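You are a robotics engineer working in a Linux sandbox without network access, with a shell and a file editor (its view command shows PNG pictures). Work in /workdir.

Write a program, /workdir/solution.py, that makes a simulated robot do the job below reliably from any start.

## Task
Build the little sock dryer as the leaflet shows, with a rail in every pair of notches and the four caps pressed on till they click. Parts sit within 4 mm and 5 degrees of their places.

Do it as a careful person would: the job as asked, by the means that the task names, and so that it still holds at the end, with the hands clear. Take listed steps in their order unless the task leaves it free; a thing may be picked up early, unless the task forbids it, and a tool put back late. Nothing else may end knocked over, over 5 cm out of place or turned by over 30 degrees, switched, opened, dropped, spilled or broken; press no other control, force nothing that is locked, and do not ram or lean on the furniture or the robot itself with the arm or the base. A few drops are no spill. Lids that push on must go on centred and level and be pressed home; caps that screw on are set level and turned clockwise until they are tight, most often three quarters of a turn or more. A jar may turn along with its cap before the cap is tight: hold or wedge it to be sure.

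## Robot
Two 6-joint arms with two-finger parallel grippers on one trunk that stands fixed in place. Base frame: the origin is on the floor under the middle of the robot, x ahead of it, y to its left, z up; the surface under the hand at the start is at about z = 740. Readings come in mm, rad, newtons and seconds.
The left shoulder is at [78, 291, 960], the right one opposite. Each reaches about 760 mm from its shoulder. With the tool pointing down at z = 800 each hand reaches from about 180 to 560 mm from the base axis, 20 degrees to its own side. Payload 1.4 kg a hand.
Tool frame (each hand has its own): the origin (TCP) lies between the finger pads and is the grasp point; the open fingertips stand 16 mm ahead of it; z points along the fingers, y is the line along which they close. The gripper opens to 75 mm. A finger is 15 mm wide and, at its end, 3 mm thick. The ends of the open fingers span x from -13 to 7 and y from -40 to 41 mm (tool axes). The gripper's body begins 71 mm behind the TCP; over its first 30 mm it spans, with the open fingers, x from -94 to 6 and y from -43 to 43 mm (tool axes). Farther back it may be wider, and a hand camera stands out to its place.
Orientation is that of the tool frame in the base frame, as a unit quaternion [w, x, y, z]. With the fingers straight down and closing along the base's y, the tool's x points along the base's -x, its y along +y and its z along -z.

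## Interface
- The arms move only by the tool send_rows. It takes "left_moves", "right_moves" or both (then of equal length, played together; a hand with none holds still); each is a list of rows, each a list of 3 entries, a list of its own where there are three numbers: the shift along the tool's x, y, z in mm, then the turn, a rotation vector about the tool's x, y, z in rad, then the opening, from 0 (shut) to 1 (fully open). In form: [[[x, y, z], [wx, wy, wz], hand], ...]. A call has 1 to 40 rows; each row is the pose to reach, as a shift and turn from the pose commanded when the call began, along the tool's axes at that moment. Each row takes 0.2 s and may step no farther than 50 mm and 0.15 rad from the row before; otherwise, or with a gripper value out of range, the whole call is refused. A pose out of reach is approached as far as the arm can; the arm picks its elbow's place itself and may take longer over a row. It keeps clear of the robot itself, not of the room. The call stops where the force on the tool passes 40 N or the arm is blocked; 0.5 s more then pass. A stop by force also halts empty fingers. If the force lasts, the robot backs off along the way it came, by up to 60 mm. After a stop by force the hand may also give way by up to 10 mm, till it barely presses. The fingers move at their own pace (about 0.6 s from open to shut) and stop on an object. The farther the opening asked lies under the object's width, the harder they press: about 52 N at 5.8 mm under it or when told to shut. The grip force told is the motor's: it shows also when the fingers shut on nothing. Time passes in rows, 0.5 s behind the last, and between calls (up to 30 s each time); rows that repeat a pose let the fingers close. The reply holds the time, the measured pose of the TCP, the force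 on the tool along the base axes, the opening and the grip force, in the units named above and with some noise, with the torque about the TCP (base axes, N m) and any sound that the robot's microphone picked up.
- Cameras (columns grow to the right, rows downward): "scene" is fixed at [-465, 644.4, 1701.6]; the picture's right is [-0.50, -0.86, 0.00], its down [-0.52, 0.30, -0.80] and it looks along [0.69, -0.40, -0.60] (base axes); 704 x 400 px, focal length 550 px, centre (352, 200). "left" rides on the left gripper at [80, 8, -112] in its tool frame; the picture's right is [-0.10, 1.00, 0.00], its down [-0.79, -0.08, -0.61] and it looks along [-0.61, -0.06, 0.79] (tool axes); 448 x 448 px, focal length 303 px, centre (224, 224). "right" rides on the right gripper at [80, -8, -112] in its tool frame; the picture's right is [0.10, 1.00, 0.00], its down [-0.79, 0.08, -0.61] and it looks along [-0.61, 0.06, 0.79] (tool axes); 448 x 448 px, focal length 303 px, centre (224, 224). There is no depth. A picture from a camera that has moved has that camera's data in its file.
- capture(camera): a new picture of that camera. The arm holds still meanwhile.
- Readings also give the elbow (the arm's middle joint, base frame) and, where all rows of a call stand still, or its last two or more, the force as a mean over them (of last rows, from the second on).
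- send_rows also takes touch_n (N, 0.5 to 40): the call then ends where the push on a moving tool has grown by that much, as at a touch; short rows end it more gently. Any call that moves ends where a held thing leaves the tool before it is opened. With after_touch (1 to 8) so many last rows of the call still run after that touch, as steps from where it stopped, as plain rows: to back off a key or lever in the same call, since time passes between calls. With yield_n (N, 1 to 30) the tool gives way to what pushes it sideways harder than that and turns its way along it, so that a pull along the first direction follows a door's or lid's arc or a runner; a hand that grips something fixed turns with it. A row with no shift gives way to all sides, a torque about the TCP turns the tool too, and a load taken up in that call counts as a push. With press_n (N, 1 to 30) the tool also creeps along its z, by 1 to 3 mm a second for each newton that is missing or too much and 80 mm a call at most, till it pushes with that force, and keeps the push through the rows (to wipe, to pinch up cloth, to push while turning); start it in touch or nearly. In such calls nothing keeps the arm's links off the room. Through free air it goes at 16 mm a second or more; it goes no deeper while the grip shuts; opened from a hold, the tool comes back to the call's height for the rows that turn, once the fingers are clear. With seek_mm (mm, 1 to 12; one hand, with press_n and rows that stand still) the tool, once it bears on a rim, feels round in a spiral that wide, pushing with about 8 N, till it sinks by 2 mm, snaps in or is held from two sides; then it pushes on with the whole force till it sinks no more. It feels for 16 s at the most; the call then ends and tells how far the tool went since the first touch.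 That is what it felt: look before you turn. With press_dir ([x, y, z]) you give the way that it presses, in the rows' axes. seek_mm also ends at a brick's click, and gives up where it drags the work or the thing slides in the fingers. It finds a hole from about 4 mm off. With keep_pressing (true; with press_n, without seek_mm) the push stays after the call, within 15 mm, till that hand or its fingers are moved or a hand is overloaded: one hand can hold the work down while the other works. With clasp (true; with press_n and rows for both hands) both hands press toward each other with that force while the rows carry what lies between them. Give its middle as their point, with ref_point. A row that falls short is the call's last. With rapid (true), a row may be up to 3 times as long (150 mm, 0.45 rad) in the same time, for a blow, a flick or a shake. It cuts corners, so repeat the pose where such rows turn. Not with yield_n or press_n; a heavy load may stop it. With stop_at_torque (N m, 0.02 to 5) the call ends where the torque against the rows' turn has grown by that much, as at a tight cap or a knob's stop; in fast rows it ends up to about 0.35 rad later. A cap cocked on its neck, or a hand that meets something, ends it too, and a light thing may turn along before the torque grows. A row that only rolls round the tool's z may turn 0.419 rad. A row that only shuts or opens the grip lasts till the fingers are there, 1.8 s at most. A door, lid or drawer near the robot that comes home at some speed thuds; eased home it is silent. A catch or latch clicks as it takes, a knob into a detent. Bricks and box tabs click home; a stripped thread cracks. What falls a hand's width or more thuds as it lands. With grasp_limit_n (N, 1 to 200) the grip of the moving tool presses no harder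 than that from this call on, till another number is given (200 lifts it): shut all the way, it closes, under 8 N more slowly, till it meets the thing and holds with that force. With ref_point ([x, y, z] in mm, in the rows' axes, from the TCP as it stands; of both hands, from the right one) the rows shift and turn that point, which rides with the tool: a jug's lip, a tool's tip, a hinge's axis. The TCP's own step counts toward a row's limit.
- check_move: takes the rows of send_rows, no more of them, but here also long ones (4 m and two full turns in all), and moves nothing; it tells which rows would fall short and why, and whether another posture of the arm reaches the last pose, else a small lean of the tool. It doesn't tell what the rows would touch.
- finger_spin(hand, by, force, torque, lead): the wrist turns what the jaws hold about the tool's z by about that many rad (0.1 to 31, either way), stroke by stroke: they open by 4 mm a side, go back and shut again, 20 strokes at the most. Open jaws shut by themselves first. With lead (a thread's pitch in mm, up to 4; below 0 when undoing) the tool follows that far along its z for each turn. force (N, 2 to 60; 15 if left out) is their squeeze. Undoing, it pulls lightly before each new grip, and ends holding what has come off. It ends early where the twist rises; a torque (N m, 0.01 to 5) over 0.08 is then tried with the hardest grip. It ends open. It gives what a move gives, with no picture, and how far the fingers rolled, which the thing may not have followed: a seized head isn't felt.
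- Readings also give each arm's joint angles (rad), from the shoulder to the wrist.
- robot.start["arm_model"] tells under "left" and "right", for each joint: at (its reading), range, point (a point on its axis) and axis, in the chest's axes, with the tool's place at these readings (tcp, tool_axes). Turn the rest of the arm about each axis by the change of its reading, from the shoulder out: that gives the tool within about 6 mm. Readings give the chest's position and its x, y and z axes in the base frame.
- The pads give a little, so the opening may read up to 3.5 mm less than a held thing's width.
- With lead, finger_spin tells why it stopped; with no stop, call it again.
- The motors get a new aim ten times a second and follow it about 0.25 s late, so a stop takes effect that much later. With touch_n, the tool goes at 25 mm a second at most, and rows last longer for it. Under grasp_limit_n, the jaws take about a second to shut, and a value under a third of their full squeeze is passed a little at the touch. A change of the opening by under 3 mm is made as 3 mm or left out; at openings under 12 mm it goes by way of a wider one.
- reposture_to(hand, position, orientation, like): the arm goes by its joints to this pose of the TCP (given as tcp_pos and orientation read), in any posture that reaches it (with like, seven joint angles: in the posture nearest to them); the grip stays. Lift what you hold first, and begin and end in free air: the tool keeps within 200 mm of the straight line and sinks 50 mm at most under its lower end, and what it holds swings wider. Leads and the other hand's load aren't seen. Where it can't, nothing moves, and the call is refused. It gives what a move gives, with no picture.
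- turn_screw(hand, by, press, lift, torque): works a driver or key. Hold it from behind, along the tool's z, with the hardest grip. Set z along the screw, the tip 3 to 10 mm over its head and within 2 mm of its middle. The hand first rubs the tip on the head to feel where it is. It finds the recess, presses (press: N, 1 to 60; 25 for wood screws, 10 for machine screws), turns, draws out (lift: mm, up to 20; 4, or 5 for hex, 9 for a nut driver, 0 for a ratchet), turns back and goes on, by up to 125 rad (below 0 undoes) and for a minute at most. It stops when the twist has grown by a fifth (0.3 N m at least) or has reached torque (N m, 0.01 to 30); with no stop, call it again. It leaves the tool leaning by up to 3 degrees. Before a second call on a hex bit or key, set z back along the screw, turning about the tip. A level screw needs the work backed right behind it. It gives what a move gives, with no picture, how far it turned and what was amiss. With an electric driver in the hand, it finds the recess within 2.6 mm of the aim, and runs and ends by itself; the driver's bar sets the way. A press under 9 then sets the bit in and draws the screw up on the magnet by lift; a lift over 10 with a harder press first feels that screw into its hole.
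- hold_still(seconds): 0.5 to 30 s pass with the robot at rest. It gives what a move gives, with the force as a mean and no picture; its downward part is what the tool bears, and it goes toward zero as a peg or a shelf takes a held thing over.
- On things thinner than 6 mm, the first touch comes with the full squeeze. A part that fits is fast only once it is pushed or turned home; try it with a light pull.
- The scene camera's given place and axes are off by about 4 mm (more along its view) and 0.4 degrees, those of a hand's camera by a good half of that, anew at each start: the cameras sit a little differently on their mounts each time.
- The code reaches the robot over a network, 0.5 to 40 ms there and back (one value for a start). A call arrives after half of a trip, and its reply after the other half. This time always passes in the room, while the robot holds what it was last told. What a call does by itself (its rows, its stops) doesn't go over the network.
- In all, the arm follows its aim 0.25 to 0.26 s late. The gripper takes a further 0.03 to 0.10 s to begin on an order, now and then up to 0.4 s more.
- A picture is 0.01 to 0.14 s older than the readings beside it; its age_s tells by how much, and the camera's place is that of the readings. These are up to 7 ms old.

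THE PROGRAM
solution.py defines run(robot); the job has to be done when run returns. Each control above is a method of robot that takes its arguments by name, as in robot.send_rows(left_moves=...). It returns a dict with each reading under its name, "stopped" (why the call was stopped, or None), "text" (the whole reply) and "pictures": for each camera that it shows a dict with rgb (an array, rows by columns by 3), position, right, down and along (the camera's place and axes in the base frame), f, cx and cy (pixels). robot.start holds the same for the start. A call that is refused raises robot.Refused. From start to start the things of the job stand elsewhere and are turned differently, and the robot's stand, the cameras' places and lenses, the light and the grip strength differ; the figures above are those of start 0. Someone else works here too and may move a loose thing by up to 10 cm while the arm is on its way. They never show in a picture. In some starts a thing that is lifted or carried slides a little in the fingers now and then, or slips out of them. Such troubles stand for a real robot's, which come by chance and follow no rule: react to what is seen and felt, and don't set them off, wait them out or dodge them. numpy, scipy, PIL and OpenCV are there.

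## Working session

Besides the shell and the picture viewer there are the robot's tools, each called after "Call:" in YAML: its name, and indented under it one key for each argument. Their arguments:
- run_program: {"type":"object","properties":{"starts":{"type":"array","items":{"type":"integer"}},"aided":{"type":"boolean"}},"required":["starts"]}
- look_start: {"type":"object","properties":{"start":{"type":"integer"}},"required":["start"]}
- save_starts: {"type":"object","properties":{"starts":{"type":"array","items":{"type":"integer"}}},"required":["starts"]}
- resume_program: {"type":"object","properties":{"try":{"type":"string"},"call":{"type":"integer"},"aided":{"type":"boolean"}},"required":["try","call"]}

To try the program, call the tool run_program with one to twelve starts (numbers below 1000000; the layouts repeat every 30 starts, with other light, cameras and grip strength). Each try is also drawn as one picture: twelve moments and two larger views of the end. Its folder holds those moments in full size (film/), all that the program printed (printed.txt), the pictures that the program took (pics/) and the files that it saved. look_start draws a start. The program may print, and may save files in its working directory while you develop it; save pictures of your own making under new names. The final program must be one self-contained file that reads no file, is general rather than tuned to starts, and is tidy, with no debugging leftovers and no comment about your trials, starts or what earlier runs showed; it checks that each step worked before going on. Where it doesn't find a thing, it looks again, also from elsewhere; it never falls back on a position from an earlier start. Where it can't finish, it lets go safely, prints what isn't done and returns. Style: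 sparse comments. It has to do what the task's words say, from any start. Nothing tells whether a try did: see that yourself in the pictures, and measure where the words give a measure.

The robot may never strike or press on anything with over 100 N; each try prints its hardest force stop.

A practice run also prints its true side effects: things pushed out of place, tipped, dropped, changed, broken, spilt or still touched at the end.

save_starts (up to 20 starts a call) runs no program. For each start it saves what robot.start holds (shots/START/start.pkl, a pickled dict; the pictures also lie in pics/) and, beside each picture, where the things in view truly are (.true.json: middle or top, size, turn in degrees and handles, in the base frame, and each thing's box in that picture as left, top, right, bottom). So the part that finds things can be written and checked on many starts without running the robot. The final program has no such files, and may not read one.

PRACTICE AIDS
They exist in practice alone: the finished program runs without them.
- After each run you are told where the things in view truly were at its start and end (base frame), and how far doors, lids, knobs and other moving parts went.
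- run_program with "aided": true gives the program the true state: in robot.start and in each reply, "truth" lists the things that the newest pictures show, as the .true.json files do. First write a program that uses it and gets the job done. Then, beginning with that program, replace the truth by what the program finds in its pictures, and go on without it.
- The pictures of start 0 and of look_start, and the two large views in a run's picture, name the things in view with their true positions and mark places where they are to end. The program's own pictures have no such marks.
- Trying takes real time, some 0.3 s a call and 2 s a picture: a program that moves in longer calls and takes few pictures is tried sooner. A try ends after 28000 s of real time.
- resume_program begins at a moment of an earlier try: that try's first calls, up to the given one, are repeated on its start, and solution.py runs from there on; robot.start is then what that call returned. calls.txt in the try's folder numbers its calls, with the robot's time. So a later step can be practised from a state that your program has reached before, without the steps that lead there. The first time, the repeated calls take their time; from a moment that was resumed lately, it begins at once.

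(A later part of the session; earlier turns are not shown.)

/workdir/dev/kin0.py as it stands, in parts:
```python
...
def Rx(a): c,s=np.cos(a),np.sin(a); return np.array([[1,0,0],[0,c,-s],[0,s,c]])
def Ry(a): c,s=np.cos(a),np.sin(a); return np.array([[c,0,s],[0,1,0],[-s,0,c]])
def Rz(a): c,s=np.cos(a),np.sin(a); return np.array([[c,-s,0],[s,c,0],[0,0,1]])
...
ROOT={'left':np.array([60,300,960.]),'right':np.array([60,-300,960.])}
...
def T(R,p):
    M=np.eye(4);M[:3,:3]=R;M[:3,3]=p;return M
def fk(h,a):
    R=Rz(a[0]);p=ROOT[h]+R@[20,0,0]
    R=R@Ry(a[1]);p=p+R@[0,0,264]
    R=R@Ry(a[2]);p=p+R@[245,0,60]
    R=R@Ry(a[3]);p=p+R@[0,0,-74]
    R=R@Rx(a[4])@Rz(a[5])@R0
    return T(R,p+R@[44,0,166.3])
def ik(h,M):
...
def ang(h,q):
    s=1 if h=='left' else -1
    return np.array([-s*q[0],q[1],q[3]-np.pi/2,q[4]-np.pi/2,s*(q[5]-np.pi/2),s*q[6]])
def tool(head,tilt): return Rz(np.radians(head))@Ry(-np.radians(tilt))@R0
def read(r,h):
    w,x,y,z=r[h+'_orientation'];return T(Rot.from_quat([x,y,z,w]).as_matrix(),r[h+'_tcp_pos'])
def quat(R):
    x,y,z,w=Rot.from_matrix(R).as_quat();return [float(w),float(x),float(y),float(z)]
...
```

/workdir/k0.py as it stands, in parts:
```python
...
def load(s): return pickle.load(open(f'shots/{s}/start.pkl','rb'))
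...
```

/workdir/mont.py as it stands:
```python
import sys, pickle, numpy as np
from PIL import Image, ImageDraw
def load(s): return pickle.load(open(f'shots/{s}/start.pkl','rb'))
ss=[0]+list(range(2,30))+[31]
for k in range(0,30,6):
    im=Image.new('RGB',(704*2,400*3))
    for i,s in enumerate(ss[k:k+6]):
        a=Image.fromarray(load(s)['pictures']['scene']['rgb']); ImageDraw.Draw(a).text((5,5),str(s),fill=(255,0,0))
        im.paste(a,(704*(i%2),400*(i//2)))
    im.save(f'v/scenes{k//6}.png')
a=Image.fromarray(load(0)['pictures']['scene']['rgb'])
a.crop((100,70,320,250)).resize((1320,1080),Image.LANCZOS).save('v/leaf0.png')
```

Call:
run_program:
  starts: [0,2,3]

```text
start 0: the program ran to its end; ended at 101 s after 110 calls; force stops 0; side effects: none; picture: runs/006_start0/film.png
truly, at the start (base frame, mm): dryer base middle [541.0, 163.0, 760.0], turned 9.0 degrees; drying rail middle [494.0, 565.0, 771.0], turned 16.0 degrees; drying rail middle [502.0, 536.0, 771.0], turned 16.0 degrees; drying rail middle [510.0, 508.0, 771.0], turned 16.0 degrees; drying rail middle [518.0, 479.0, 771.0], turned 16.0 degrees; drying rail middle [526.0, 450.0, 771.0], turned 16.0 degrees; drying rail middle [534.0, 421.0, 771.0], turned 16.0 degrees; drying rail middle [542.0, 392.0, 771.0], turned 16.0 degrees; drying rail middle [550.0, 363.0, 771.0], turned 16.0 degrees; dryer upright middle [390.0, -220.0, 876.0], turned -90.0 degrees; dryer upright middle [460.0, -220.0, 876.0], turned -90.0 degrees; dryer upright middle [530.0, -220.0, 876.0], turned -90.0 degrees; dryer upright middle [600.0, -220.0, 876.0], turned -90.0 degrees; wide dryer arm middle [495.0, -25.0, 764.0], turned 0.0 degrees; wide dryer arm middle [495.0, -68.0,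 764.0], turned 0.0 degrees; narrow dryer arm middle [495.0, -111.0, 764.0], turned 0.0 degrees
truly, at the end (base frame, mm): dryer base middle [541.0, 163.0, 760.0], turned 9.0 degrees; drying rail middle [494.0, 565.0, 771.0], turned 16.0 degrees; drying rail middle [502.0, 536.0, 771.0], turned 16.0 degrees; drying rail middle [510.0, 508.0, 771.0], turned 16.0 degrees; drying rail middle [518.0, 479.0, 771.0], turned 16.0 degrees; drying rail middle [526.0, 450.0, 771.0], turned 16.0 degrees; drying rail middle [534.0, 421.0, 771.0], turned 16.0 degrees; drying rail middle [542.0, 392.0, 771.0], turned 16.0 degrees; drying rail middle [550.0, 363.0, 771.0], turned 16.0 degrees; dryer upright middle [390.0, -220.0, 876.0], turned -90.0 degrees; dryer upright middle [460.0, -220.0, 876.0], turned -90.0 degrees; dryer upright middle [530.0, -220.0, 876.0], turned -90.0 degrees; dryer upright middle [600.0, -220.0, 876.0], turned -90.0 degrees; wide dryer arm middle [495.0, -25.0, 764.0], turned 0.0 degrees; wide dryer arm middle [495.0, -68.0, 764.0], turned 0.0 degrees; narrow dryer arm middle [495.0, -111.0, 764.0], turned 0.0 degrees
-0.01   0.014 -0.023] [-0.7, -0.5, 1.2] [0.05, -0.02, 0.0] None
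j5 + 87.1 cmd [ 0.216  0.396 -0.104 -0.657 -0.     0.163] err [-0.003 -0.012 -0.002 -0.01   0.012 -0.006] [-0.1, 1.2, 0.9] [0.02, -0.02, -0.02] None
j5 + 87.8 cmd [ 0.216  0.396 -0.104 -0.657 -0.     0.172] err [-0.003 -0.01  -0.002 -0.008  0.012 -0.01 ] [-1.9, 0.2, -0.5] [0.06, -0.02, -0.02] None
j5 + 88.5 cmd [ 0.216  0.396 -0.104 -0.657 -0.     0.18 ] err [-0.003 -0.01  -0.002 -0.008  0.012 -0.011] [-1.3, 0.1, 0.5] [0.05, -0.02, -0.01] None
j5 + 89.2 cmd [ 0.216  0.396 -0.104 -0.657 -0.     0.189] err [-0.001 -0.01  -0.    -0.008  0.01  -0.006] [0.6, 0.2, 1.3] [0.04, -0.01, 0.0] None
j5 - 89.9 cmd [ 0.216  0.396 -0.104 -0.657 -0.     0.154] err [-0.003 -0.01  -0.    -0.008  0.01   0.019] [-1.3, 0.1, -0.2] [0.03, -0.02, 0.05] None
j5 - 90.6 cmd [ 0.216  0.396 -0.104 -0.657 -0.     0.119] err [-0.003 -0.01  -0.    -0.008  0.01   0.021] [-0.8, -0.2, 0.0] [0.0, -0.02, 0.02] None
j5 - 91.4 cmd [ 0.216  0.396 -0.104 -0.657 -0.     0.084] err [-0.003 -0.01  -0.    -0.008  0.01   0.021] [-1.2, 0.6, 0.7] [0.0, -0.01, 0.0] None
j5 - 92.1 cmd [ 0.216  0.396 -0.104 -0.657 -0.     0.049] err [-0.003 -0.01  -0.    -0.008  0.01   0.021] [0.8, 0.1, 0.0] [0.02, 0.0, 0.05] None
j5 - 92.8 cmd [ 0.216  0.396 -0.104 -0.657 -0.     0.014] err [-0.003 -0.01  -0.    -0.008  0.009  0.019] [0.1, 0.3, 0.8] [0.04, 0.04, 0.04] None
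j5 - 93.5 cmd [ 0.216  0.396 -0.104 -0.657 -0.    -0.021] err [-0.005 -0.01  -0.    -0.008  0.01   0.021] [0.4, 0.0, 1.1] [0.02, 0.0, 0.07] None
j5 - 94.2 cmd [ 0.216  0.396 -0.104 -0.657 -0.    -0.056] err [-0.003 -0.01  -0.    -0.008  0.009  0.019] [-0.2, -0.4, 0.5] [0.02, -0.02, 0.04] None
j5 - 94.9 cmd [ 0.216  0.396 -0.104 -0.657 -0.    -0.091] err [-0.003 -0.01  -0.    -0.008  0.009  0.019] [2.1, -0.4, 1.2] [0.04, 0.02, 0.04] None
j5 -- 95.7 cmd [ 0.216  0.396 -0.104 -0.657 -0.    -0.094] err [-0.003 -0.01  -0.    -0.008  0.009  0.015] [0.2, 0.5, 0.5] [0.0, -0.02, 0.07] None
j5 -- 96.4 cmd [ 0.216  0.396 -0.104 -0.657 -0.    -0.098] err [-0.005 -0.01  -0.    -0.008  0.01   0.014] [-1.1, 0.0, -0.2] [0.0, -0.05, 0.04] None
j5 -- 97.1 cmd [ 0.216  0.396 -0.104 -0.657 -0.    -0.101] err [-0.005 -0.01  -0.    -0.008  0.01   0.015] [-1.1, -0.4, 0.1] [0.0, -0.04, -0.01] None
j5 -- 97.8 cmd [ 0.216  0.396 -0.104 -0.657 -0.    -0.105] err [-0.005 -0.01  -0.    -0.008  0.01   0.019] [0.2, 0.1, 1.4] [-0.01, 0.01, 0.04] None
still [-0.005 -0.01  -0.    -0.008  0.01   0.019]
end 1798198114.8569288

start 2: the program ran to its end; ended at 105 s after 110 calls; force stops 0; side effects: none; picture: runs/006_start2/film.png
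truly, at the start (base frame, mm): dryer base middle [623.0, 6.0, 760.0], turned 1.0 degrees; drying rail middle [572.0, 470.0, 771.0], turned -15.0 degrees; drying rail middle [564.0, 441.0, 771.0], turned -15.0 degrees; drying rail middle [556.0, 412.0, 771.0], turned -15.0 degrees; drying rail middle [549.0, 382.0, 771.0], turned -15.0 degrees; drying rail middle [541.0, 353.0, 771.0], turned -15.0 degrees; drying rail middle [534.0, 324.0, 771.0], turned -15.0 degrees; drying rail middle [526.0, 295.0, 771.0], turned -15.0 degrees; drying rail middle [518.0, 266.0, 771.0], turned -15.0 degrees; dryer upright middle [440.0, -370.0, 876.0], turned -90.0 degrees; dryer upright middle [510.0, -370.0, 876.0], turned -90.0 degrees; dryer upright middle [580.0, -370.0, 876.0], turned -90.0 degrees; dryer upright middle [650.0, -370.0, 876.0], turned -90.0 degrees; wide dryer arm middle [545.0, -175.0, 764.0], turned 0.0 degrees; wide dryer arm middle [530.0, -234.0, 764.0], turned 177.0 degrees; narrow dryer arm middle [701.0, -338.0, 764.0], turned 95.0 degrees
truly, at the end (base frame, mm): dryer base middle [623.0, 6.0, 760.0], turned 1.0 degrees; drying rail middle [572.0, 470.0, 771.0], turned -15.0 degrees; drying rail middle [564.0, 441.0, 771.0], turned -15.0 degrees; drying rail middle [556.0, 412.0, 771.0], turned -15.0 degrees; drying rail middle [549.0, 382.0, 771.0], turned -15.0 degrees; drying rail middle [541.0, 353.0, 771.0], turned -15.0 degrees; drying rail middle [534.0, 324.0, 771.0], turned -15.0 degrees; drying rail middle [526.0, 295.0, 771.0], turned -15.0 degrees; drying rail middle [518.0, 266.0, 771.0], turned -15.0 degrees; dryer upright middle [440.0, -370.0, 876.0], turned -90.0 degrees; dryer upright middle [510.0, -370.0, 876.0], turned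 -90.0 degrees; dryer upright middle [580.0, -370.0, 876.0], turned -90.0 degrees; dryer upright middle [650.0, -370.0, 876.0], turned -90.0 degrees; wide dryer arm middle [545.0, -175.0, 764.0], turned 0.0 degrees; wide dryer arm middle [530.0, -234.0, 764.0], turned 177.0 degrees; narrow dryer arm middle [701.0, -338.0, 764.0], turned 95.0 degrees
-0.025] [-1.3, -0.1, 0.4] [0.05, -0.05, -0.01] None
j5 + 89.5 cmd [ 0.216  0.396 -0.104 -0.657 -0.     0.163] err [-0.003 -0.01  -0.002 -0.008  0.012 -0.009] [-2.1, -0.2, 0.6] [0.05, -0.06, 0.02] None
j5 + 90.3 cmd [ 0.216  0.396 -0.104 -0.657 -0.     0.172] err [-0.003 -0.01  -0.002 -0.008  0.012 -0.01 ] [-1.0, -0.5, -0.2] [0.02, -0.03, -0.05] None
j5 + 91.0 cmd [ 0.216  0.396 -0.104 -0.657 -0.     0.18 ] err [-0.003 -0.01  -0.002 -0.008  0.012 -0.009] [-1.2, 0.0, -1.1] [0.06, -0.02, 0.02] None
j5 + 91.7 cmd [ 0.216  0.396 -0.104 -0.657 -0.     0.189] err [-0.003 -0.01  -0.002 -0.008  0.012 -0.011] [-1.1, -0.2, -0.3] [0.04, -0.03, 0.0] None
j5 - 92.5 cmd [ 0.216  0.396 -0.104 -0.657 -0.     0.154] err [-0.003 -0.01  -0.002 -0.01   0.012  0.017] [-0.5, -1.2, 0.0] [0.05, 0.0, 0.02] None
j5 - 93.2 cmd [ 0.216  0.396 -0.104 -0.657 -0.     0.119] err [-0.003 -0.01  -0.002 -0.008  0.012  0.022] [-0.8, 0.5, 0.9] [0.0, -0.02, 0.05] None
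j5 - 94.1 cmd [ 0.216  0.396 -0.104 -0.657 -0.     0.084] err [-0.003 -0.01  -0.    -0.01   0.012  0.021] [1.0, 0.5, 2.1] [0.01, -0.01, 0.05] None
j5 - 95.0 cmd [ 0.216  0.396 -0.104 -0.657 -0.     0.049] err [-0.003 -0.01  -0.    -0.008  0.012  0.021] [-1.0, -0.2, 0.5] [0.03, 0.01, 0.05] None
j5 - 95.7 cmd [ 0.216  0.396 -0.104 -0.657 -0.     0.014] err [-0.003 -0.01  -0.    -0.008  0.012  0.023] [-1.0, -0.9, 0.1] [0.0, -0.04, 0.03] None
j5 - 96.7 cmd [ 0.216  0.396 -0.104 -0.657 -0.    -0.021] err [-0.005 -0.01  -0.    -0.01   0.012  0.021] [1.1, 0.9, 1.3] [0.0, 0.01, 0.02] None
j5 - 97.5 cmd [ 0.216  0.396 -0.104 -0.657 -0.    -0.056] err [-0.005 -0.01  -0.    -0.008  0.012  0.023] [-1.3, 0.1, 0.9] [0.04, -0.05, 0.03] None
j5 - 98.4 cmd [ 0.216  0.396 -0.104 -0.657 -0.    -0.091] err [-0.005 -0.01  -0.    -0.01   0.012  0.019] [1.4, 0.3, 1.3] [0.01, -0.01, 0.03] None
j5 -- 99.2 cmd [ 0.216  0.396 -0.104 -0.657 -0.    -0.094] err [-0.005 -0.01  -0.    -0.008  0.012  0.015] [0.3, 0.3, -0.2] [0.04, -0.01, 0.04] None
j5 -- 99.9 cmd [ 0.216  0.396 -0.104 -0.657 -0.    -0.098] err [-0.005 -0.01  -0.    -0.008  0.012  0.016] [-1.0, -0.2, -0.2] [0.0, -0.02, 0.02] None
j5 -- 100.6 cmd [ 0.216  0.396 -0.104 -0.657 -0.    -0.101] err [-0.003 -0.01  -0.    -0.008  0.012  0.015] [-0.7, 0.3, -0.6] [0.04, 0.0, 0.03] None
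j5 -- 101.4 cmd [ 0.216  0.396 -0.104 -0.657 -0.    -0.105] err [-0.003 -0.01  -0.    -0.008  0.012  0.016] [-1.2, -0.8, -0.7] [0.04, -0.01, 0.08] None
still [-0.003 -0.01  -0.    -0.008  0.012  0.012]
end 1798198116.9007351

start 3: the program ran to its end; ended at 104 s after 110 calls; force stops 0; side effects: none; picture: runs/006_start3/film.png
truly, at the start (base frame, mm): dryer base middle [472.0, 146.0, 760.0], turned -85.0 degrees; drying rail middle [436.0, 594.0, 771.0], turned -9.0 degrees; drying rail middle [432.0, 564.0, 771.0], turned -9.0 degrees; drying rail middle [427.0, 535.0, 771.0], turned -9.0 degrees; drying rail middle [423.0, 505.0, 771.0], turned -9.0 degrees; drying rail middle [418.0, 475.0, 771.0], turned -9.0 degrees; drying rail middle [414.0, 446.0, 771.0], turned -9.0 degrees; drying rail middle [409.0, 416.0, 771.0], turned -9.0 degrees; drying rail middle [405.0, 386.0, 771.0], turned -9.0 degrees; dryer upright middle [290.0, -270.0, 876.0], turned -90.0 degrees; dryer upright middle [360.0, -270.0, 876.0], turned -90.0 degrees; dryer upright middle [430.0, -270.0, 876.0], turned -90.0 degrees; dryer upright middle [500.0, -270.0, 876.0], turned -90.0 degrees; wide dryer arm middle [395.0, -75.0, 764.0], turned 0.0 degrees; wide dryer arm middle [395.0, -118.0, 764.0], turned 0.0 degrees; narrow dryer arm middle [395.0, -161.0, 764.0], turned 0.0 degrees
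truly, at the end (base frame, mm): dryer base middle [472.0, 146.0, 760.0], turned -85.0 degrees; drying rail middle [436.0, 594.0, 771.0], turned -9.0 degrees; drying rail middle [432.0, 564.0, 771.0], turned -9.0 degrees; drying rail middle [427.0, 535.0, 771.0], turned -9.0 degrees; drying rail middle [423.0, 505.0, 771.0], turned -9.0 degrees; drying rail middle [418.0, 475.0, 771.0], turned -9.0 degrees; drying rail middle [414.0, 446.0, 771.0], turned -9.0 degrees; drying rail middle [409.0, 416.0, 771.0], turned -9.0 degrees; drying rail middle [405.0, 386.0, 771.0], turned -9.0 degrees; dryer upright middle [289.0, -281.0, 876.0], turned -87.0 degrees; dryer upright middle [359.0, -278.0, 876.0], turned -87.0 degrees; dryer upright middle [429.0, -275.0, 876.0], turned -87.0 degrees; dryer upright middle [499.0, -271.0, 876.0], turned -87.0 degrees; wide dryer arm middle [385.0, -80.0, 764.0], turned 4.0 degrees; wide dryer arm middle [386.0, -126.0, 764.0], turned 2.0 degrees; narrow dryer arm middle [389.0, -168.0, 764.0], turned 2.0 degrees
0.9, 0.1, 0.0] [0.08, -0.01, -0.02] None
j5 + 89.1 cmd [ 0.216  0.396 -0.104 -0.657 -0.     0.163] err [-0.003 -0.009 -0.002 -0.006  0.01  -0.009] [-1.5, 0.6, -0.2] [0.03, -0.04, -0.02] None
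j5 + 89.8 cmd [ 0.216  0.396 -0.104 -0.657 -0.     0.172] err [-0.003 -0.009 -0.002 -0.006  0.01  -0.011] [-1.9, 0.2, -0.4] [0.04, -0.05, -0.05] None
j5 + 90.7 cmd [ 0.216  0.396 -0.104 -0.657 -0.     0.18 ] err [-0.003 -0.009 -0.002 -0.006  0.012 -0.005] [-0.6, -0.2, 0.3] [0.04, 0.0, -0.01] None
j5 + 91.4 cmd [ 0.216  0.396 -0.104 -0.657 -0.     0.189] err [-0.005 -0.009 -0.002 -0.006  0.01  -0.007] [0.6, 0.1, 0.8] [0.05, 0.0, -0.04] None
j5 - 92.1 cmd [ 0.216  0.396 -0.104 -0.657 -0.     0.154] err [-0.003 -0.009 -0.002 -0.006  0.01   0.022] [-0.4, 0.0, -0.2] [0.03, 0.01, 0.07] None
j5 - 92.9 cmd [ 0.216  0.396 -0.104 -0.657 -0.     0.119] err [-0.003 -0.009 -0.002 -0.006  0.01   0.026] [-2.1, -0.7, -1.2] [0.05, -0.04, 0.04] None
j5 - 93.6 cmd [ 0.216  0.396 -0.104 -0.657 -0.     0.084] err [-0.005 -0.009 -0.002 -0.006  0.01   0.026] [-2.2, 0.1, -0.7] [0.03, -0.06, 0.05] None
j5 - 94.3 cmd [ 0.216  0.396 -0.104 -0.657 -0.     0.049] err [-0.005 -0.009 -0.002 -0.006  0.01   0.023] [-2.4, 0.2, 0.2] [0.02, -0.05, 0.06] None
j5 - 95.0 cmd [ 0.216  0.396 -0.104 -0.657 -0.     0.014] err [-0.003 -0.009 -0.002 -0.006  0.01   0.024] [-0.8, 0.2, 1.3] [0.02, -0.03, 0.02] None
j5 - 95.8 cmd [ 0.216  0.396 -0.104 -0.657 -0.    -0.021] err [-0.003 -0.009 -0.002 -0.006  0.01   0.024] [-0.4, -0.1, 0.1] [0.03, -0.04, 0.02] None
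j5 - 96.5 cmd [ 0.216  0.396 -0.104 -0.657 -0.    -0.056] err [-0.003 -0.009 -0.002 -0.006  0.01   0.023] [0.2, -0.2, 1.2] [-0.01, -0.01, 0.04] None
j5 - 97.2 cmd [ 0.216  0.396 -0.104 -0.657 -0.    -0.091] err [-0.005 -0.009 -0.002 -0.006  0.01   0.025] [-0.6, -1.1, 1.2] [0.0, -0.01, 0.04] None
j5 -- 98.0 cmd [ 0.216  0.396 -0.104 -0.657 -0.    -0.094] err [-0.003 -0.009 -0.002 -0.006  0.01   0.019] [-0.8, 0.1, 0.5] [0.03, -0.01, 0.05] None
j5 -- 98.7 cmd [ 0.216  0.396 -0.104 -0.657 -0.    -0.098] err [-0.003 -0.009 -0.002 -0.006  0.01   0.019] [-1.2, -0.4, -1.0] [0.02, -0.04, 0.05] None
j5 -- 99.4 cmd [ 0.216  0.396 -0.104 -0.657 -0.    -0.101] err [-0.003 -0.009 -0.002 -0.006  0.01   0.015] [-1.2, -0.8, -0.2] [0.02, -0.03, 0.04] None
j5 -- 100.1 cmd [ 0.216  0.396 -0.104 -0.657 -0.    -0.105] err [-0.003 -0.009 -0.002 -0.006  0.01   0.018] [-0.8, -0.3, -0.4] [0.0, -0.09, -0.01] None
still [-0.003 -0.007 -0.002 -0.005  0.01   0.018]
end 1798198121.2295206
```

```bash
cd /workdir; grep -h -E "begin|^end" runs/006*/printed.txt; python3 - <<'E'
import pickle,numpy as np
np.set_printoptions(precision=0,suppress=True,linewidth=200)
for s in (0,2,3):
    L=pickle.load(open(f'/workdir/runs/006_start{s}/log.pkl','rb'))
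    for j in range(6):
        l=[x for x in L if x[0].startswith('j%d'%j)]
        print(s,j,'err',np.array([(x[2]-x[1])[j]*1000 for x in l]))
        if s==0: print('    pos',np.array([(x[2][j]-l[0][2][j])*1000 for x in l]))
E
```

```text
begin 1798198043.500107
end 1798198114.8569288
begin 1798198046.9847844
end 1798198116.9007351
begin 1798198045.6169605
end 1798198121.2295206
0 0 err [-7. -8. -7. -5. -7. -2.  0.  3.  5.  6.  6.  9.  7.  6.  6.  6.  6.]
    pos [  0.   0.   2.   5.   5.   5.   2.   0.  -3.  -7. -12. -14. -21. -23. -23. -24. -24.]
0 1 err [ 24.  27.  22.  21.  23.  13.   3.  -5. -15. -25. -21. -22. -20. -19. -20. -18. -19.]
    pos [  0.   0.  -7. -11. -11. -11. -11.  -9.  -9.  -9.   5.  14.  26.  28.  28.  31.  31.]
0 2 err [ 29.  25.  17.  17.  18.   6.  -4. -13. -18. -18. -21. -17. -22. -13. -14. -13.  -5.]
    pos [  0.  -7. -18. -21. -23. -23. -21. -18. -11.   1.  10.  26.  33.  43.  43.  45.  54.]
0 3 err [ 28.  23.  14.  17.  11.  -9. -25. -14. -16. -17. -14. -17. -19.  -6.  -8. -10. -12.]
    pos [  0. -10. -24. -26. -37. -37. -33.  -2.  16.  35.  58.  75.  93. 108. 108. 108. 108.]
0 4 err [-21. -12. -17.  -6. -11.   9.  13.  17.  18.  19.  18.  21.  21.  16.  18.  15.  16.]
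    pos [   0.   14.   14.   30.   30.   30.   14.   -2.  -21.  -40.  -61.  -78.  -98. -105. -105. -110. -111.]
0 5 err [-23.  -6. -10. -11.  -6.  19.  21.  21.  21.  19.  21.  19.  19.  15.  14.  15.  19.]
    pos [   0.   26.   31.   38.   52.   42.    9.  -26.  -61.  -98. -131. -168. -203. -210. -215. -217. -217.]
2 0 err [-7. -8. -7. -6. -5. -2.  0.  5.  6.  4.  6.  6.  4.  5.  3.  4.  4.]
2 1 err [ 27.  27.  25.  26.  23.  13.   3.  -7. -15. -25. -26. -26. -22. -19. -20. -20. -21.]
2 2 err [ 17.  14.  16.  15.  16.   4.  -6. -13.  -6. -16. -12.  -3. -13. -14. -14.  -9. -10.]
2 3 err [ 21.  21.  17.  22.  18.  -2. -20. -22. -20. -20. -21. -29. -25. -25. -27. -17. -17.]
2 4 err [-23. -15. -12. -11. -11.   7.  17.  19.  22.  19.  20.  19.  18.  16.  18.  20.  21.]
2 5 err [-25.  -9. -10.  -9. -11.  17.  22.  21.  21.  23.  21.  23.  19.  15.  16.  15.  16.]
3 0 err [-5. -6. -5. -6. -5. -2.  2.  5.  8. 11.  6.  6.  4.  3.  3.  4.  4.]
3 1 err [ 29.  28.  25.  26.  25.  15.   7.  -3. -13. -20. -14. -19. -18. -19. -20. -21. -22.]
3 2 err [ 29.  21.  16.  19.  16.   4.  -8. -13. -21. -23. -12. -12. -10. -11. -12.  -9. -10.]
3 3 err [ 23.  17.  19.  12.  13.  -7. -18. -21. -25. -20. -16. -22. -21. -21. -23. -15. -10.]
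3 4 err [-23.  -8. -10. -15. -11.   9.  22.  19.  18.  19.  20.  21.  20.  16.  18.  20.  14.]
3 5 err [-23.  -9. -11.  -5.  -7.  22.  26.  26.  23.  24.  24.  23.  25.  19.  19.  15.  18.]
```

```bash
cd /workdir; cat >> dev/kin0.py <<'E'
def chain(h,a):
    R=Rz(a[0]);P=[ROOT[h]];A=[np.array([0,0,1.])]
    p=ROOT[h]+R@[20,0,0];P.append(p);A+= [R[:,1]]*3
    R=R@Ry(a[1]);p=p+R@[0,0,264];P.append(p)
    R=R@Ry(a[2]);p=p+R@[245,0,60];P.append(p)
    R=R@Ry(a[3]);p=p+R@[0,0,-74];P+=[p,p];A.append(R[:,0])
    R=R@Rx(a[4]);A.append(R[:,2])
    return np.array(P),np.array(A)
def jac(h,a,p=None):
    P,A=chain(h,a)
    if p is None: p=fk(h,a)[:3,3]
    return np.vstack([np.cross(A,p-P).T,A.T])
def rv(R): return Rot.from_matrix(R).as_rotvec()
def joints(r,h):
    a0=ang(h,r[h+'_joint angles']);M=read(r,h);N=fk(h,a0);J=jac(h,a0)
    e=np.r_[M[:3,3]-N[:3,3],rv(M[:3,:3]@N[:3,:3].T)];w=np.r_[[1/.1]*3,[1/.001]*3]
    return a0+np.linalg.lstsq(np.vstack([J*w[:,None],np.eye(6)/.001]),np.r_[e*w,np.zeros(6)],rcond=None)[0]
DEAD=np.array([.006,.022,.016,.018,.018,.019])
class Dev:
    def __init__(s,robot):
        s.robot=robot;s.cmd={};s.a={};s.grip={'left':1,'right':1};s.log=[];s.r=robot.start;s.n=0
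        for h in ('left','right'): s.sync(h)
    def note(s,r):
        s.n+=1
        if 'clock' in r:
            s.r=r
            for h in ('left','right'): s.a[h]=joints(r,h)
        return r
    def sync(s,h):
        M=read(s.r,h);s.cmd[h]=ik(h,M)
        return s.note(s.robot.reposture_to(hand=h,position=M[:3,3].tolist(),orientation=quat(M[:3,:3])))
    def send(s,h,A,**k):
        for i in range(0,len(A),40):
            out=[]
            for a in A[i:i+40]:
                D=np.linalg.inv(fk(h,s.cmd[h]))@fk(h,a);out.append([D[:3,3].tolist(),rv(D[:3,:3]).tolist(),s.grip[h]])
            s.cmd[h]=np.array(A[i:i+40][-1]);r=s.note(s.robot.send_rows(**{h+'_moves':out},**k))
            s.log.append(('send',h,np.array(A[i:i+40]),s.a[h].copy(),r))
            if r['stopped']: print('stopped',r['stopped']);break
        return r
    def go(s,h,M,step=1,**k):
        a=ik(h,M) if M.shape==(4,4) else M
        if a is None: print('no ik',M[:3,3]);return None
        c=a+DEAD*np.clip((a-s.a[h])/.004,-1,1);c0=s.cmd[h]
        J=jac(h,a);d=c-c0;n=int(max(np.abs(J[:3])@np.abs(d))/45/step+np.abs(d).sum()/.14/step*.5)+1
        n=max(n,int(np.abs(d).sum()/.14)+1)
        return s.send(h,[c0+d*(i+1)/n for i in range(n)]+[c],**k)
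    def pic(s,c,tag=''):
        r=s.note(s.robot.capture(camera=c))
        s.log.append(('pic',c,tag,{h:s.a[h].copy() for h in s.a},{h:s.cmd[h].copy() for h in s.a},r,s.r,s.n))
    def save(s): pickle.dump(s.log,open('log.pkl','wb'))
def aim(h,target,head,tilt,at=(35,0,-5),roll=0):
    R=tool(head,tilt)@Rx(np.radians(roll));return T(R,np.array(target)-R@np.array(at,float))
E
cat > solution.py <<'E'
exec(open('/workdir/dev/kin0.py').read())
def run(robot):
    d=Dev(robot);L,R='left','right'
    def look(h,M,tag=''):
        if d.go(h,M) is not None: d.pic(h,tag)
    yaw=np.radians(9);B=T(Rz(yaw),[541,163,740]);p=lambda x,y,z:(B@[x,y,z,1])[:3]
    d.go(L,T(tool(0,0),[380,170,900]))
    for at,hd,tl,q in [((50,0,20),9,0,p(-130,35,40)),((50,0,20),9,-15,p(-130,0,40)),((30,0,25),9,30,p(-130,0,30)),((30,0,60),9,35,p(-130,0,20)),((50,0,30),-81,0,p(-130,70,30)),((30,0,40),-81,25,p(-130,70,20)),((40,0,40),-40,15,p(-130,35,30)),((40,0,60),50,15,p(-130,-35,30))]:
        look(L,aim(L,q,hd,tl,at),'base')
    d.go(L,T(tool(0,0),[380,300,900]))
    for at,hd,tl,q in [((50,0,25),16,0,[400,380,775]),((30,0,30),16,30,[400,380,775]),((40,0,30),100,10,[410,330,775])]:
        look(L,aim(L,q,hd,tl,at),'rail')
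    d.go(L,T(tool(0,0),[300,300,950]))
    d.go(R,T(tool(0,20),[250,-400,1080]));d.go(R,T(tool(30,20),[250,-100,1080]));d.go(R,T(tool(30,0),[380,-60,900]))
    for at,hd,tl,q in [((55,0,25),0,0,[460,-68,777]),((55,0,25),0,-15,[440,-68,777]),((45,0,30),90,0,[460,-68,777]),((45,0,30),90,0,[420,-25,777]),((45,0,30),90,0,[500,-25,777])]:
        look(R,aim(R,q,hd,tl,at),'arm')
    d.go(R,T(tool(30,0),[350,-60,900]))
    for at,hd,tl,q in [((45,0,25),30,0,[290,-100,750]),((35,0,30),30,25,[290,-100,750])]:
        look(R,aim(R,q,hd,tl,at),'cap')
    d.go(R,T(tool(30,0),[280,-100,950]));d.go(R,T(tool(30,20),[250,-100,1080]))
    d.go(R,T(tool(10,20),[330,-220,1080]))
    for at,hd,tl,q in [((45,0,15),10,15,[390,-220,1002]),((45,0,20),50,15,[390,-220,1002])]:
        look(R,aim(R,q,hd,tl,at),'up')
    d.go(R,T(tool(0,20),[250,-400,1080]))
    d.go(L,T(tool(0,0),[380,170,900]))
    for at,hd,tl,q in [((30,0,40),-90,30,[440,-25,765]),((30,0,50),-90,42,[440,-25,765]),((30,0,50),-90,42,[490,-25,765])]:
        look(L,aim(L,q,hd,tl,at),'armside')
    d.go(L,T(tool(0,0),[380,170,900]))
    d.go(L,T(tool(-20,10),[330,200,980]))
    d.go(R,T(tool(30,20),[250,-100,1080]));d.go(R,T(tool(90,60),[330,-40,1100]));d.pic(R,'hand')
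    d.go(L,T(tool(-90,10),[330,240,980]));d.pic(R,'hand');d.pic(L,'hand')
    d.go(L,T(tool(60,10),[330,240,980]));d.pic(R,'hand')
    d.go(L,T(tool(0,0),[330,240,1000]));d.pic(R,'hand');d.pic('scene')
    d.grip[L]=0;d.send(L,[d.cmd[L]]*4);d.pic(L,'shut');d.pic(R,'hand')
    d.save()
E
```

```text
(no output)
```

Call:
run_program:
  starts: [0]

```text
start 0: the program ran to its end; ended at 152 s after 70 calls; force stops 0; side effects: none; picture: runs/007_start0/film.png
truly, at the start (base frame, mm): dryer base middle [541.0, 163.0, 760.0], turned 9.0 degrees; drying rail middle [494.0, 565.0, 771.0], turned 16.0 degrees; drying rail middle [502.0, 536.0, 771.0], turned 16.0 degrees; drying rail middle [510.0, 508.0, 771.0], turned 16.0 degrees; drying rail middle [518.0, 479.0, 771.0], turned 16.0 degrees; drying rail middle [526.0, 450.0, 771.0], turned 16.0 degrees; drying rail middle [534.0, 421.0, 771.0], turned 16.0 degrees; drying rail middle [542.0, 392.0, 771.0], turned 16.0 degrees; drying rail middle [550.0, 363.0, 771.0], turned 16.0 degrees; dryer upright middle [390.0, -220.0, 876.0], turned -90.0 degrees; dryer upright middle [460.0, -220.0, 876.0], turned -90.0 degrees; dryer upright middle [530.0, -220.0, 876.0], turned -90.0 degrees; dryer upright middle [600.0, -220.0, 876.0], turned -90.0 degrees; wide dryer arm middle [495.0, -25.0, 764.0], turned 0.0 degrees; wide dryer arm middle [495.0, -68.0, 764.0], turned 0.0 degrees; narrow dryer arm middle [495.0, -111.0, 764.0], turned 0.0 degrees
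truly, at the end (base frame, mm): dryer base middle [541.0, 163.0, 760.0], turned 9.0 degrees; drying rail middle [494.0, 565.0, 771.0], turned 16.0 degrees; drying rail middle [502.0, 536.0, 771.0], turned 16.0 degrees; drying rail middle [510.0, 508.0, 771.0], turned 16.0 degrees; drying rail middle [518.0, 479.0, 771.0], turned 16.0 degrees; drying rail middle [524.0, 449.0, 771.0], turned 16.0 degrees; drying rail middle [534.0, 421.0, 771.0], turned 16.0 degrees; drying rail middle [542.0, 392.0, 771.0], turned 16.0 degrees; drying rail middle [550.0, 363.0, 771.0], turned 16.0 degrees; dryer upright middle [390.0, -220.0, 876.0], turned -90.0 degrees; dryer upright middle [460.0, -220.0, 876.0], turned -90.0 degrees; dryer upright middle [530.0, -220.0, 876.0], turned -90.0 degrees; dryer upright middle [600.0, -220.0, 876.0], turned -90.0 degrees; wide dryer arm middle [495.0, -25.0, 764.0], turned 0.0 degrees; wide dryer arm middle [495.0, -68.0, 764.0], turned 0.0 degrees; narrow dryer arm middle [495.0, -111.0, 764.0], turned 0.0 degrees
no ik [515. -68. 802.]
no ik [499.596 -68.    786.913]
no ik [500.  20. 807.]
```

```bash
cd /workdir; ls runs/007_start0/pics/*.png | xargs -n1 basename | tr '\n' ' '; python3 dev/mont.py 7 4 1 1-41
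```

```text
000_left.png 000_right.png 000_scene.png 006_left.png 008_left.png 011_left.png 013_left.png 016_left.png 018_left.png 021_left.png 023_left.png 027_left.png 030_left.png 033_left.png 042_right.png 044_right.png 048_right.png 051_right.png 058_right.png 060_right.png 066_left.png 068_left.png 070_left.png 077_right.png 080_right.png 081_left.png 083_right.png 086_right.png 087_scene.png 089_left.png 090_right.png 
```

View /workdir/v/m.png

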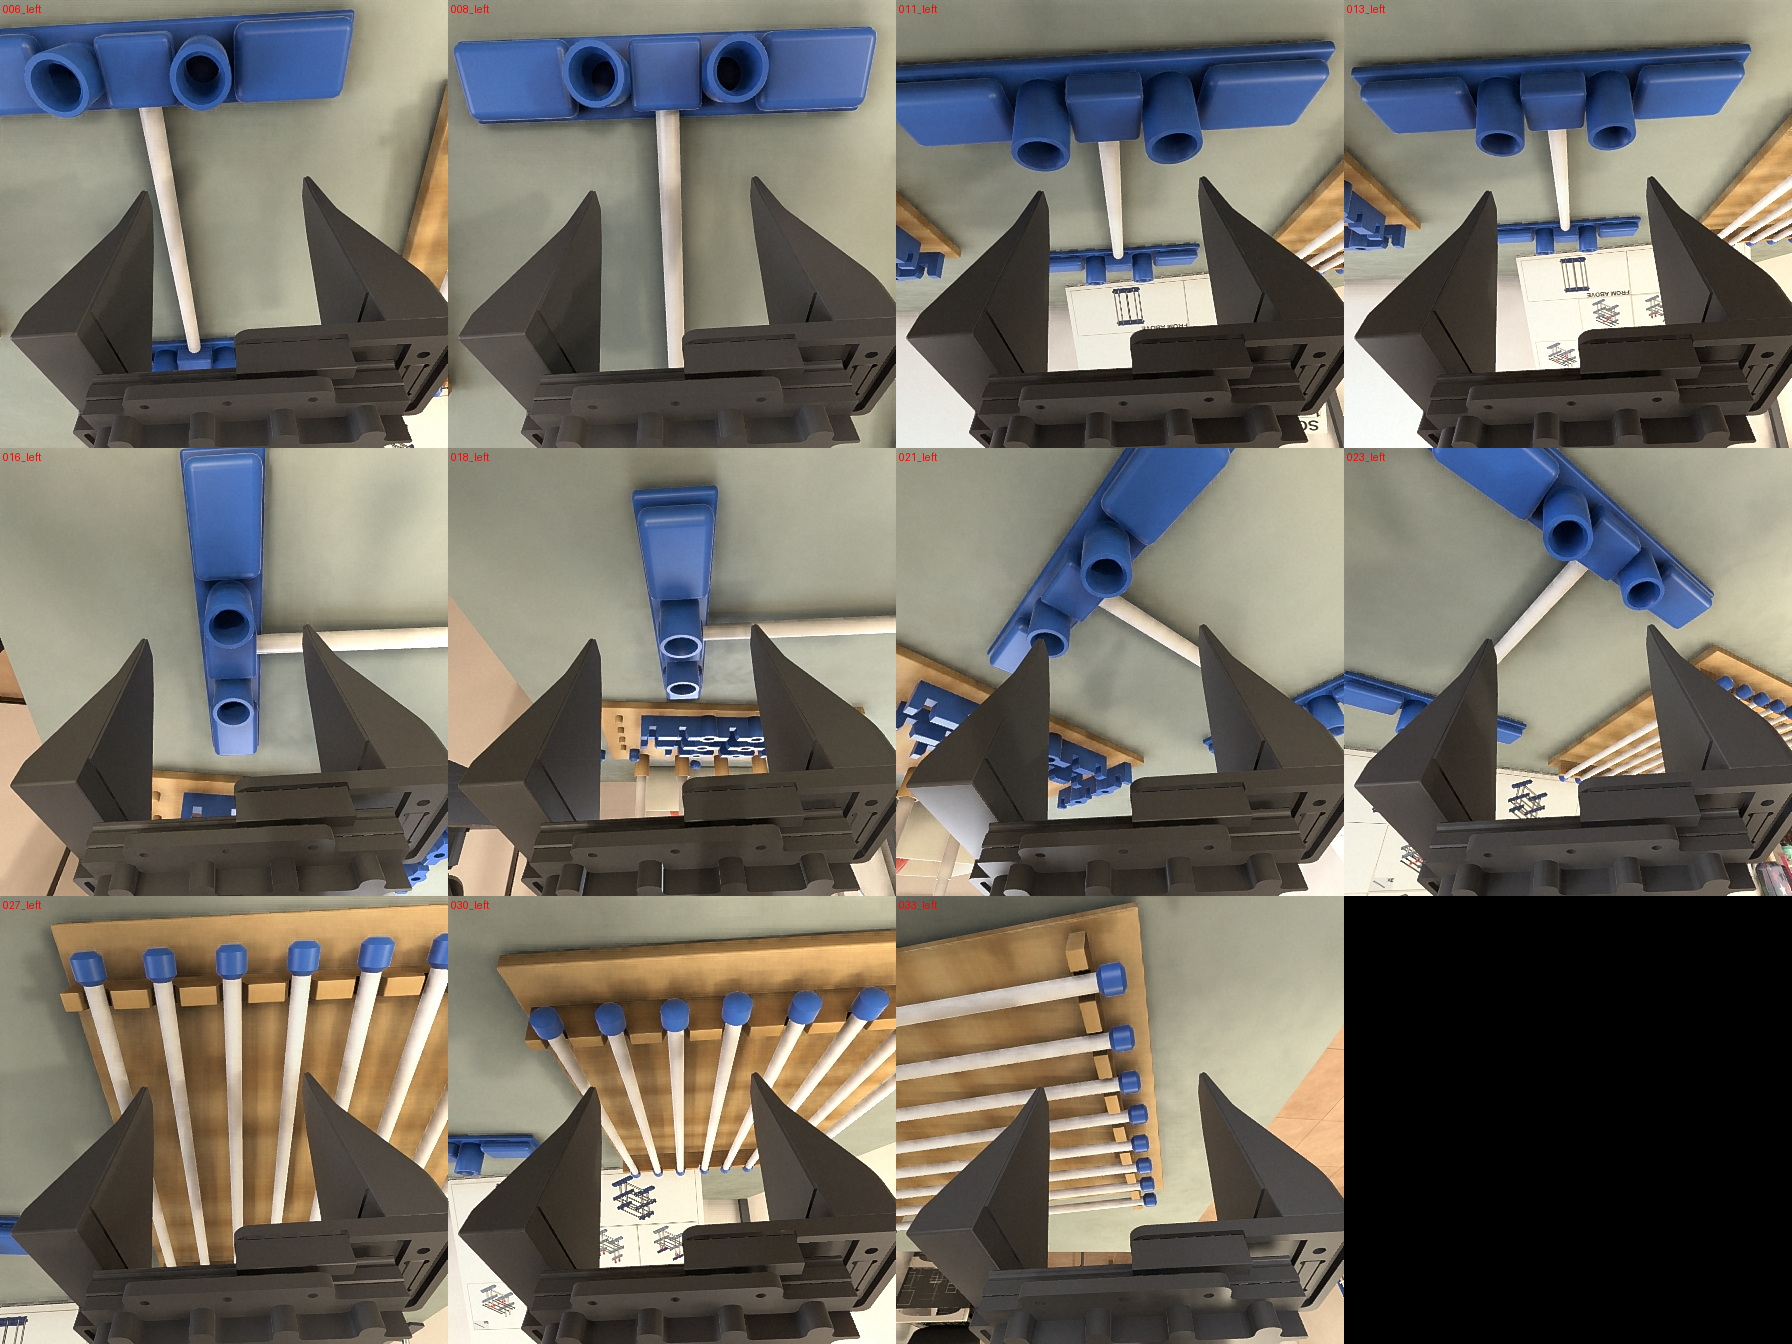

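```bash
cd /workdir; python3 dev/mont.py 7 4 1 42 44 48 51 58 60 66 68 77 80 81 83 86 89 90
```

```text
(no output)
```

View /workdir/v/m.png

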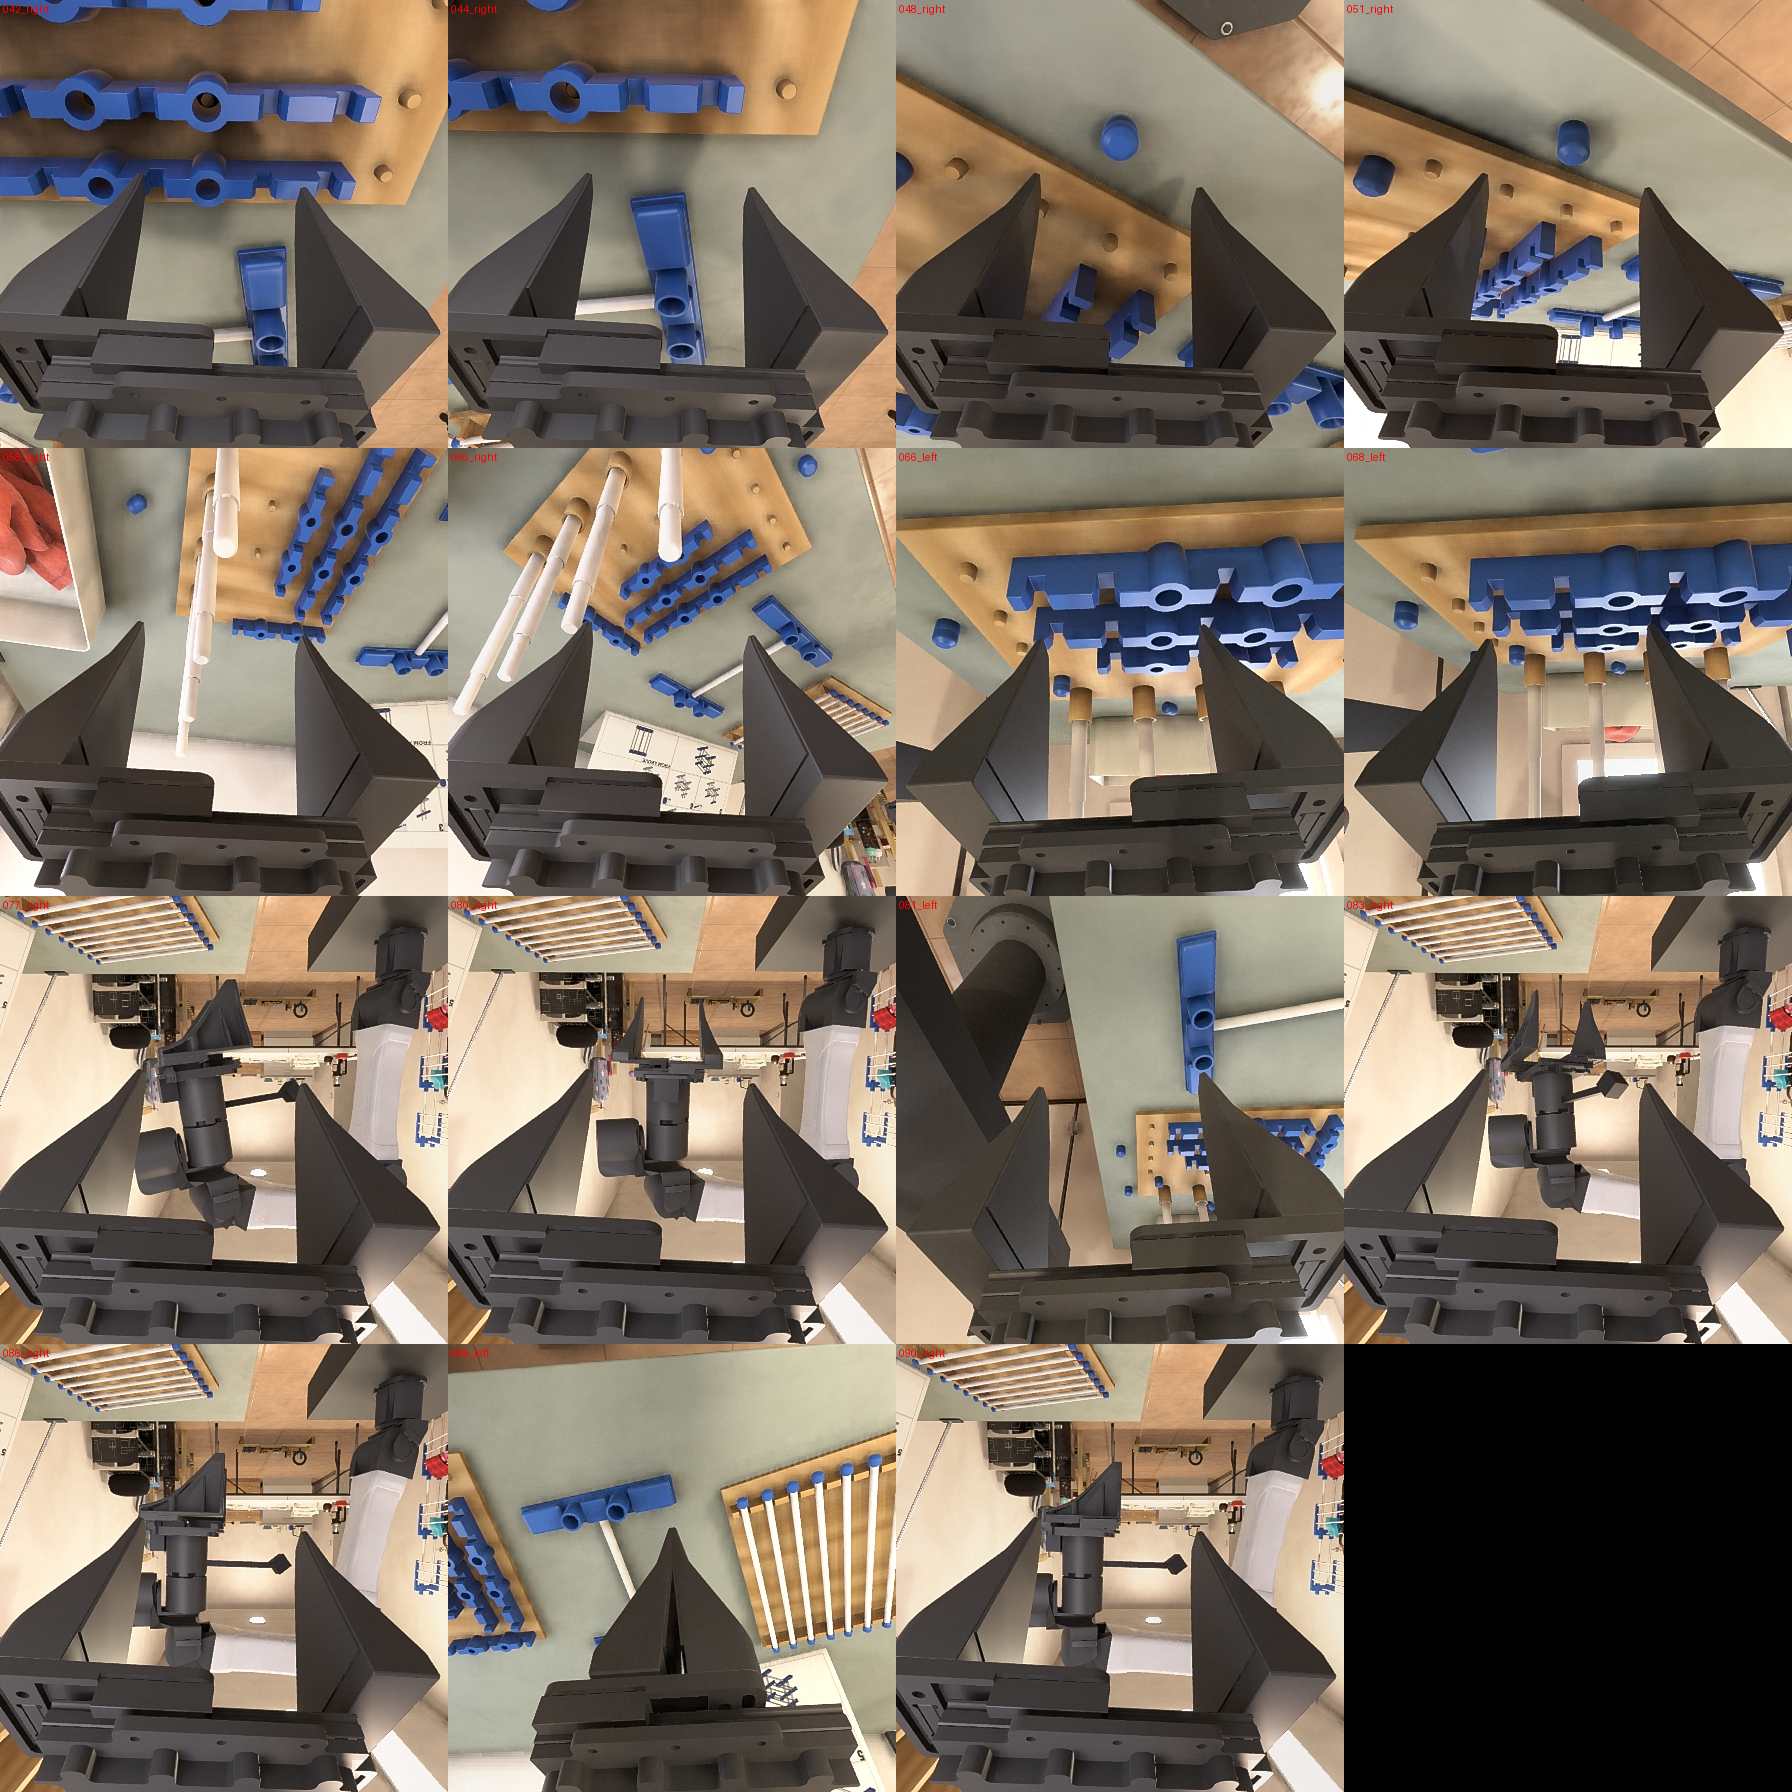

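```bash
cd /workdir; python3 - <<'E'
from PIL import Image
P='runs/007_start0/pics/'
def c(n,box,s): 
    i=Image.open(P+n+'.png').crop(box);return i.resize((int(i.width*s),int(i.height*s)),Image.BICUBIC)
M=Image.new('RGB',(1700,1500))
M.paste(c('042_right',(20,55,400,145),4.4),(0,0))
M.paste(c('066_left',(100,80,440,180),5),(0,400))
M.paste(c('008_left',(110,25,200,115),6),(0,920))
M.paste(c('051_right',(195,105,265,175),6),(550,920))
M.paste(c('058_right',(195,10,255,120),5),(1000,920))
M.paste(c('027_left',(190,35,270,130),5),(1300,920))
M.save('v/m.png')
M=Image.new('RGB',(1700,800))
M.paste(c('086_right',(120,90,310,340),3.2),(0,0))
M.paste(c('080_right',(135,85,290,340),3.1),(610,0))
M.paste(c('083_right',(135,85,300,340),3.1),(1100,0))
M=M.point(lambda v:min(255,int(255*(v/255)**.55)))
M.save('v/m2.png')
E
```

```text
(no output)
```

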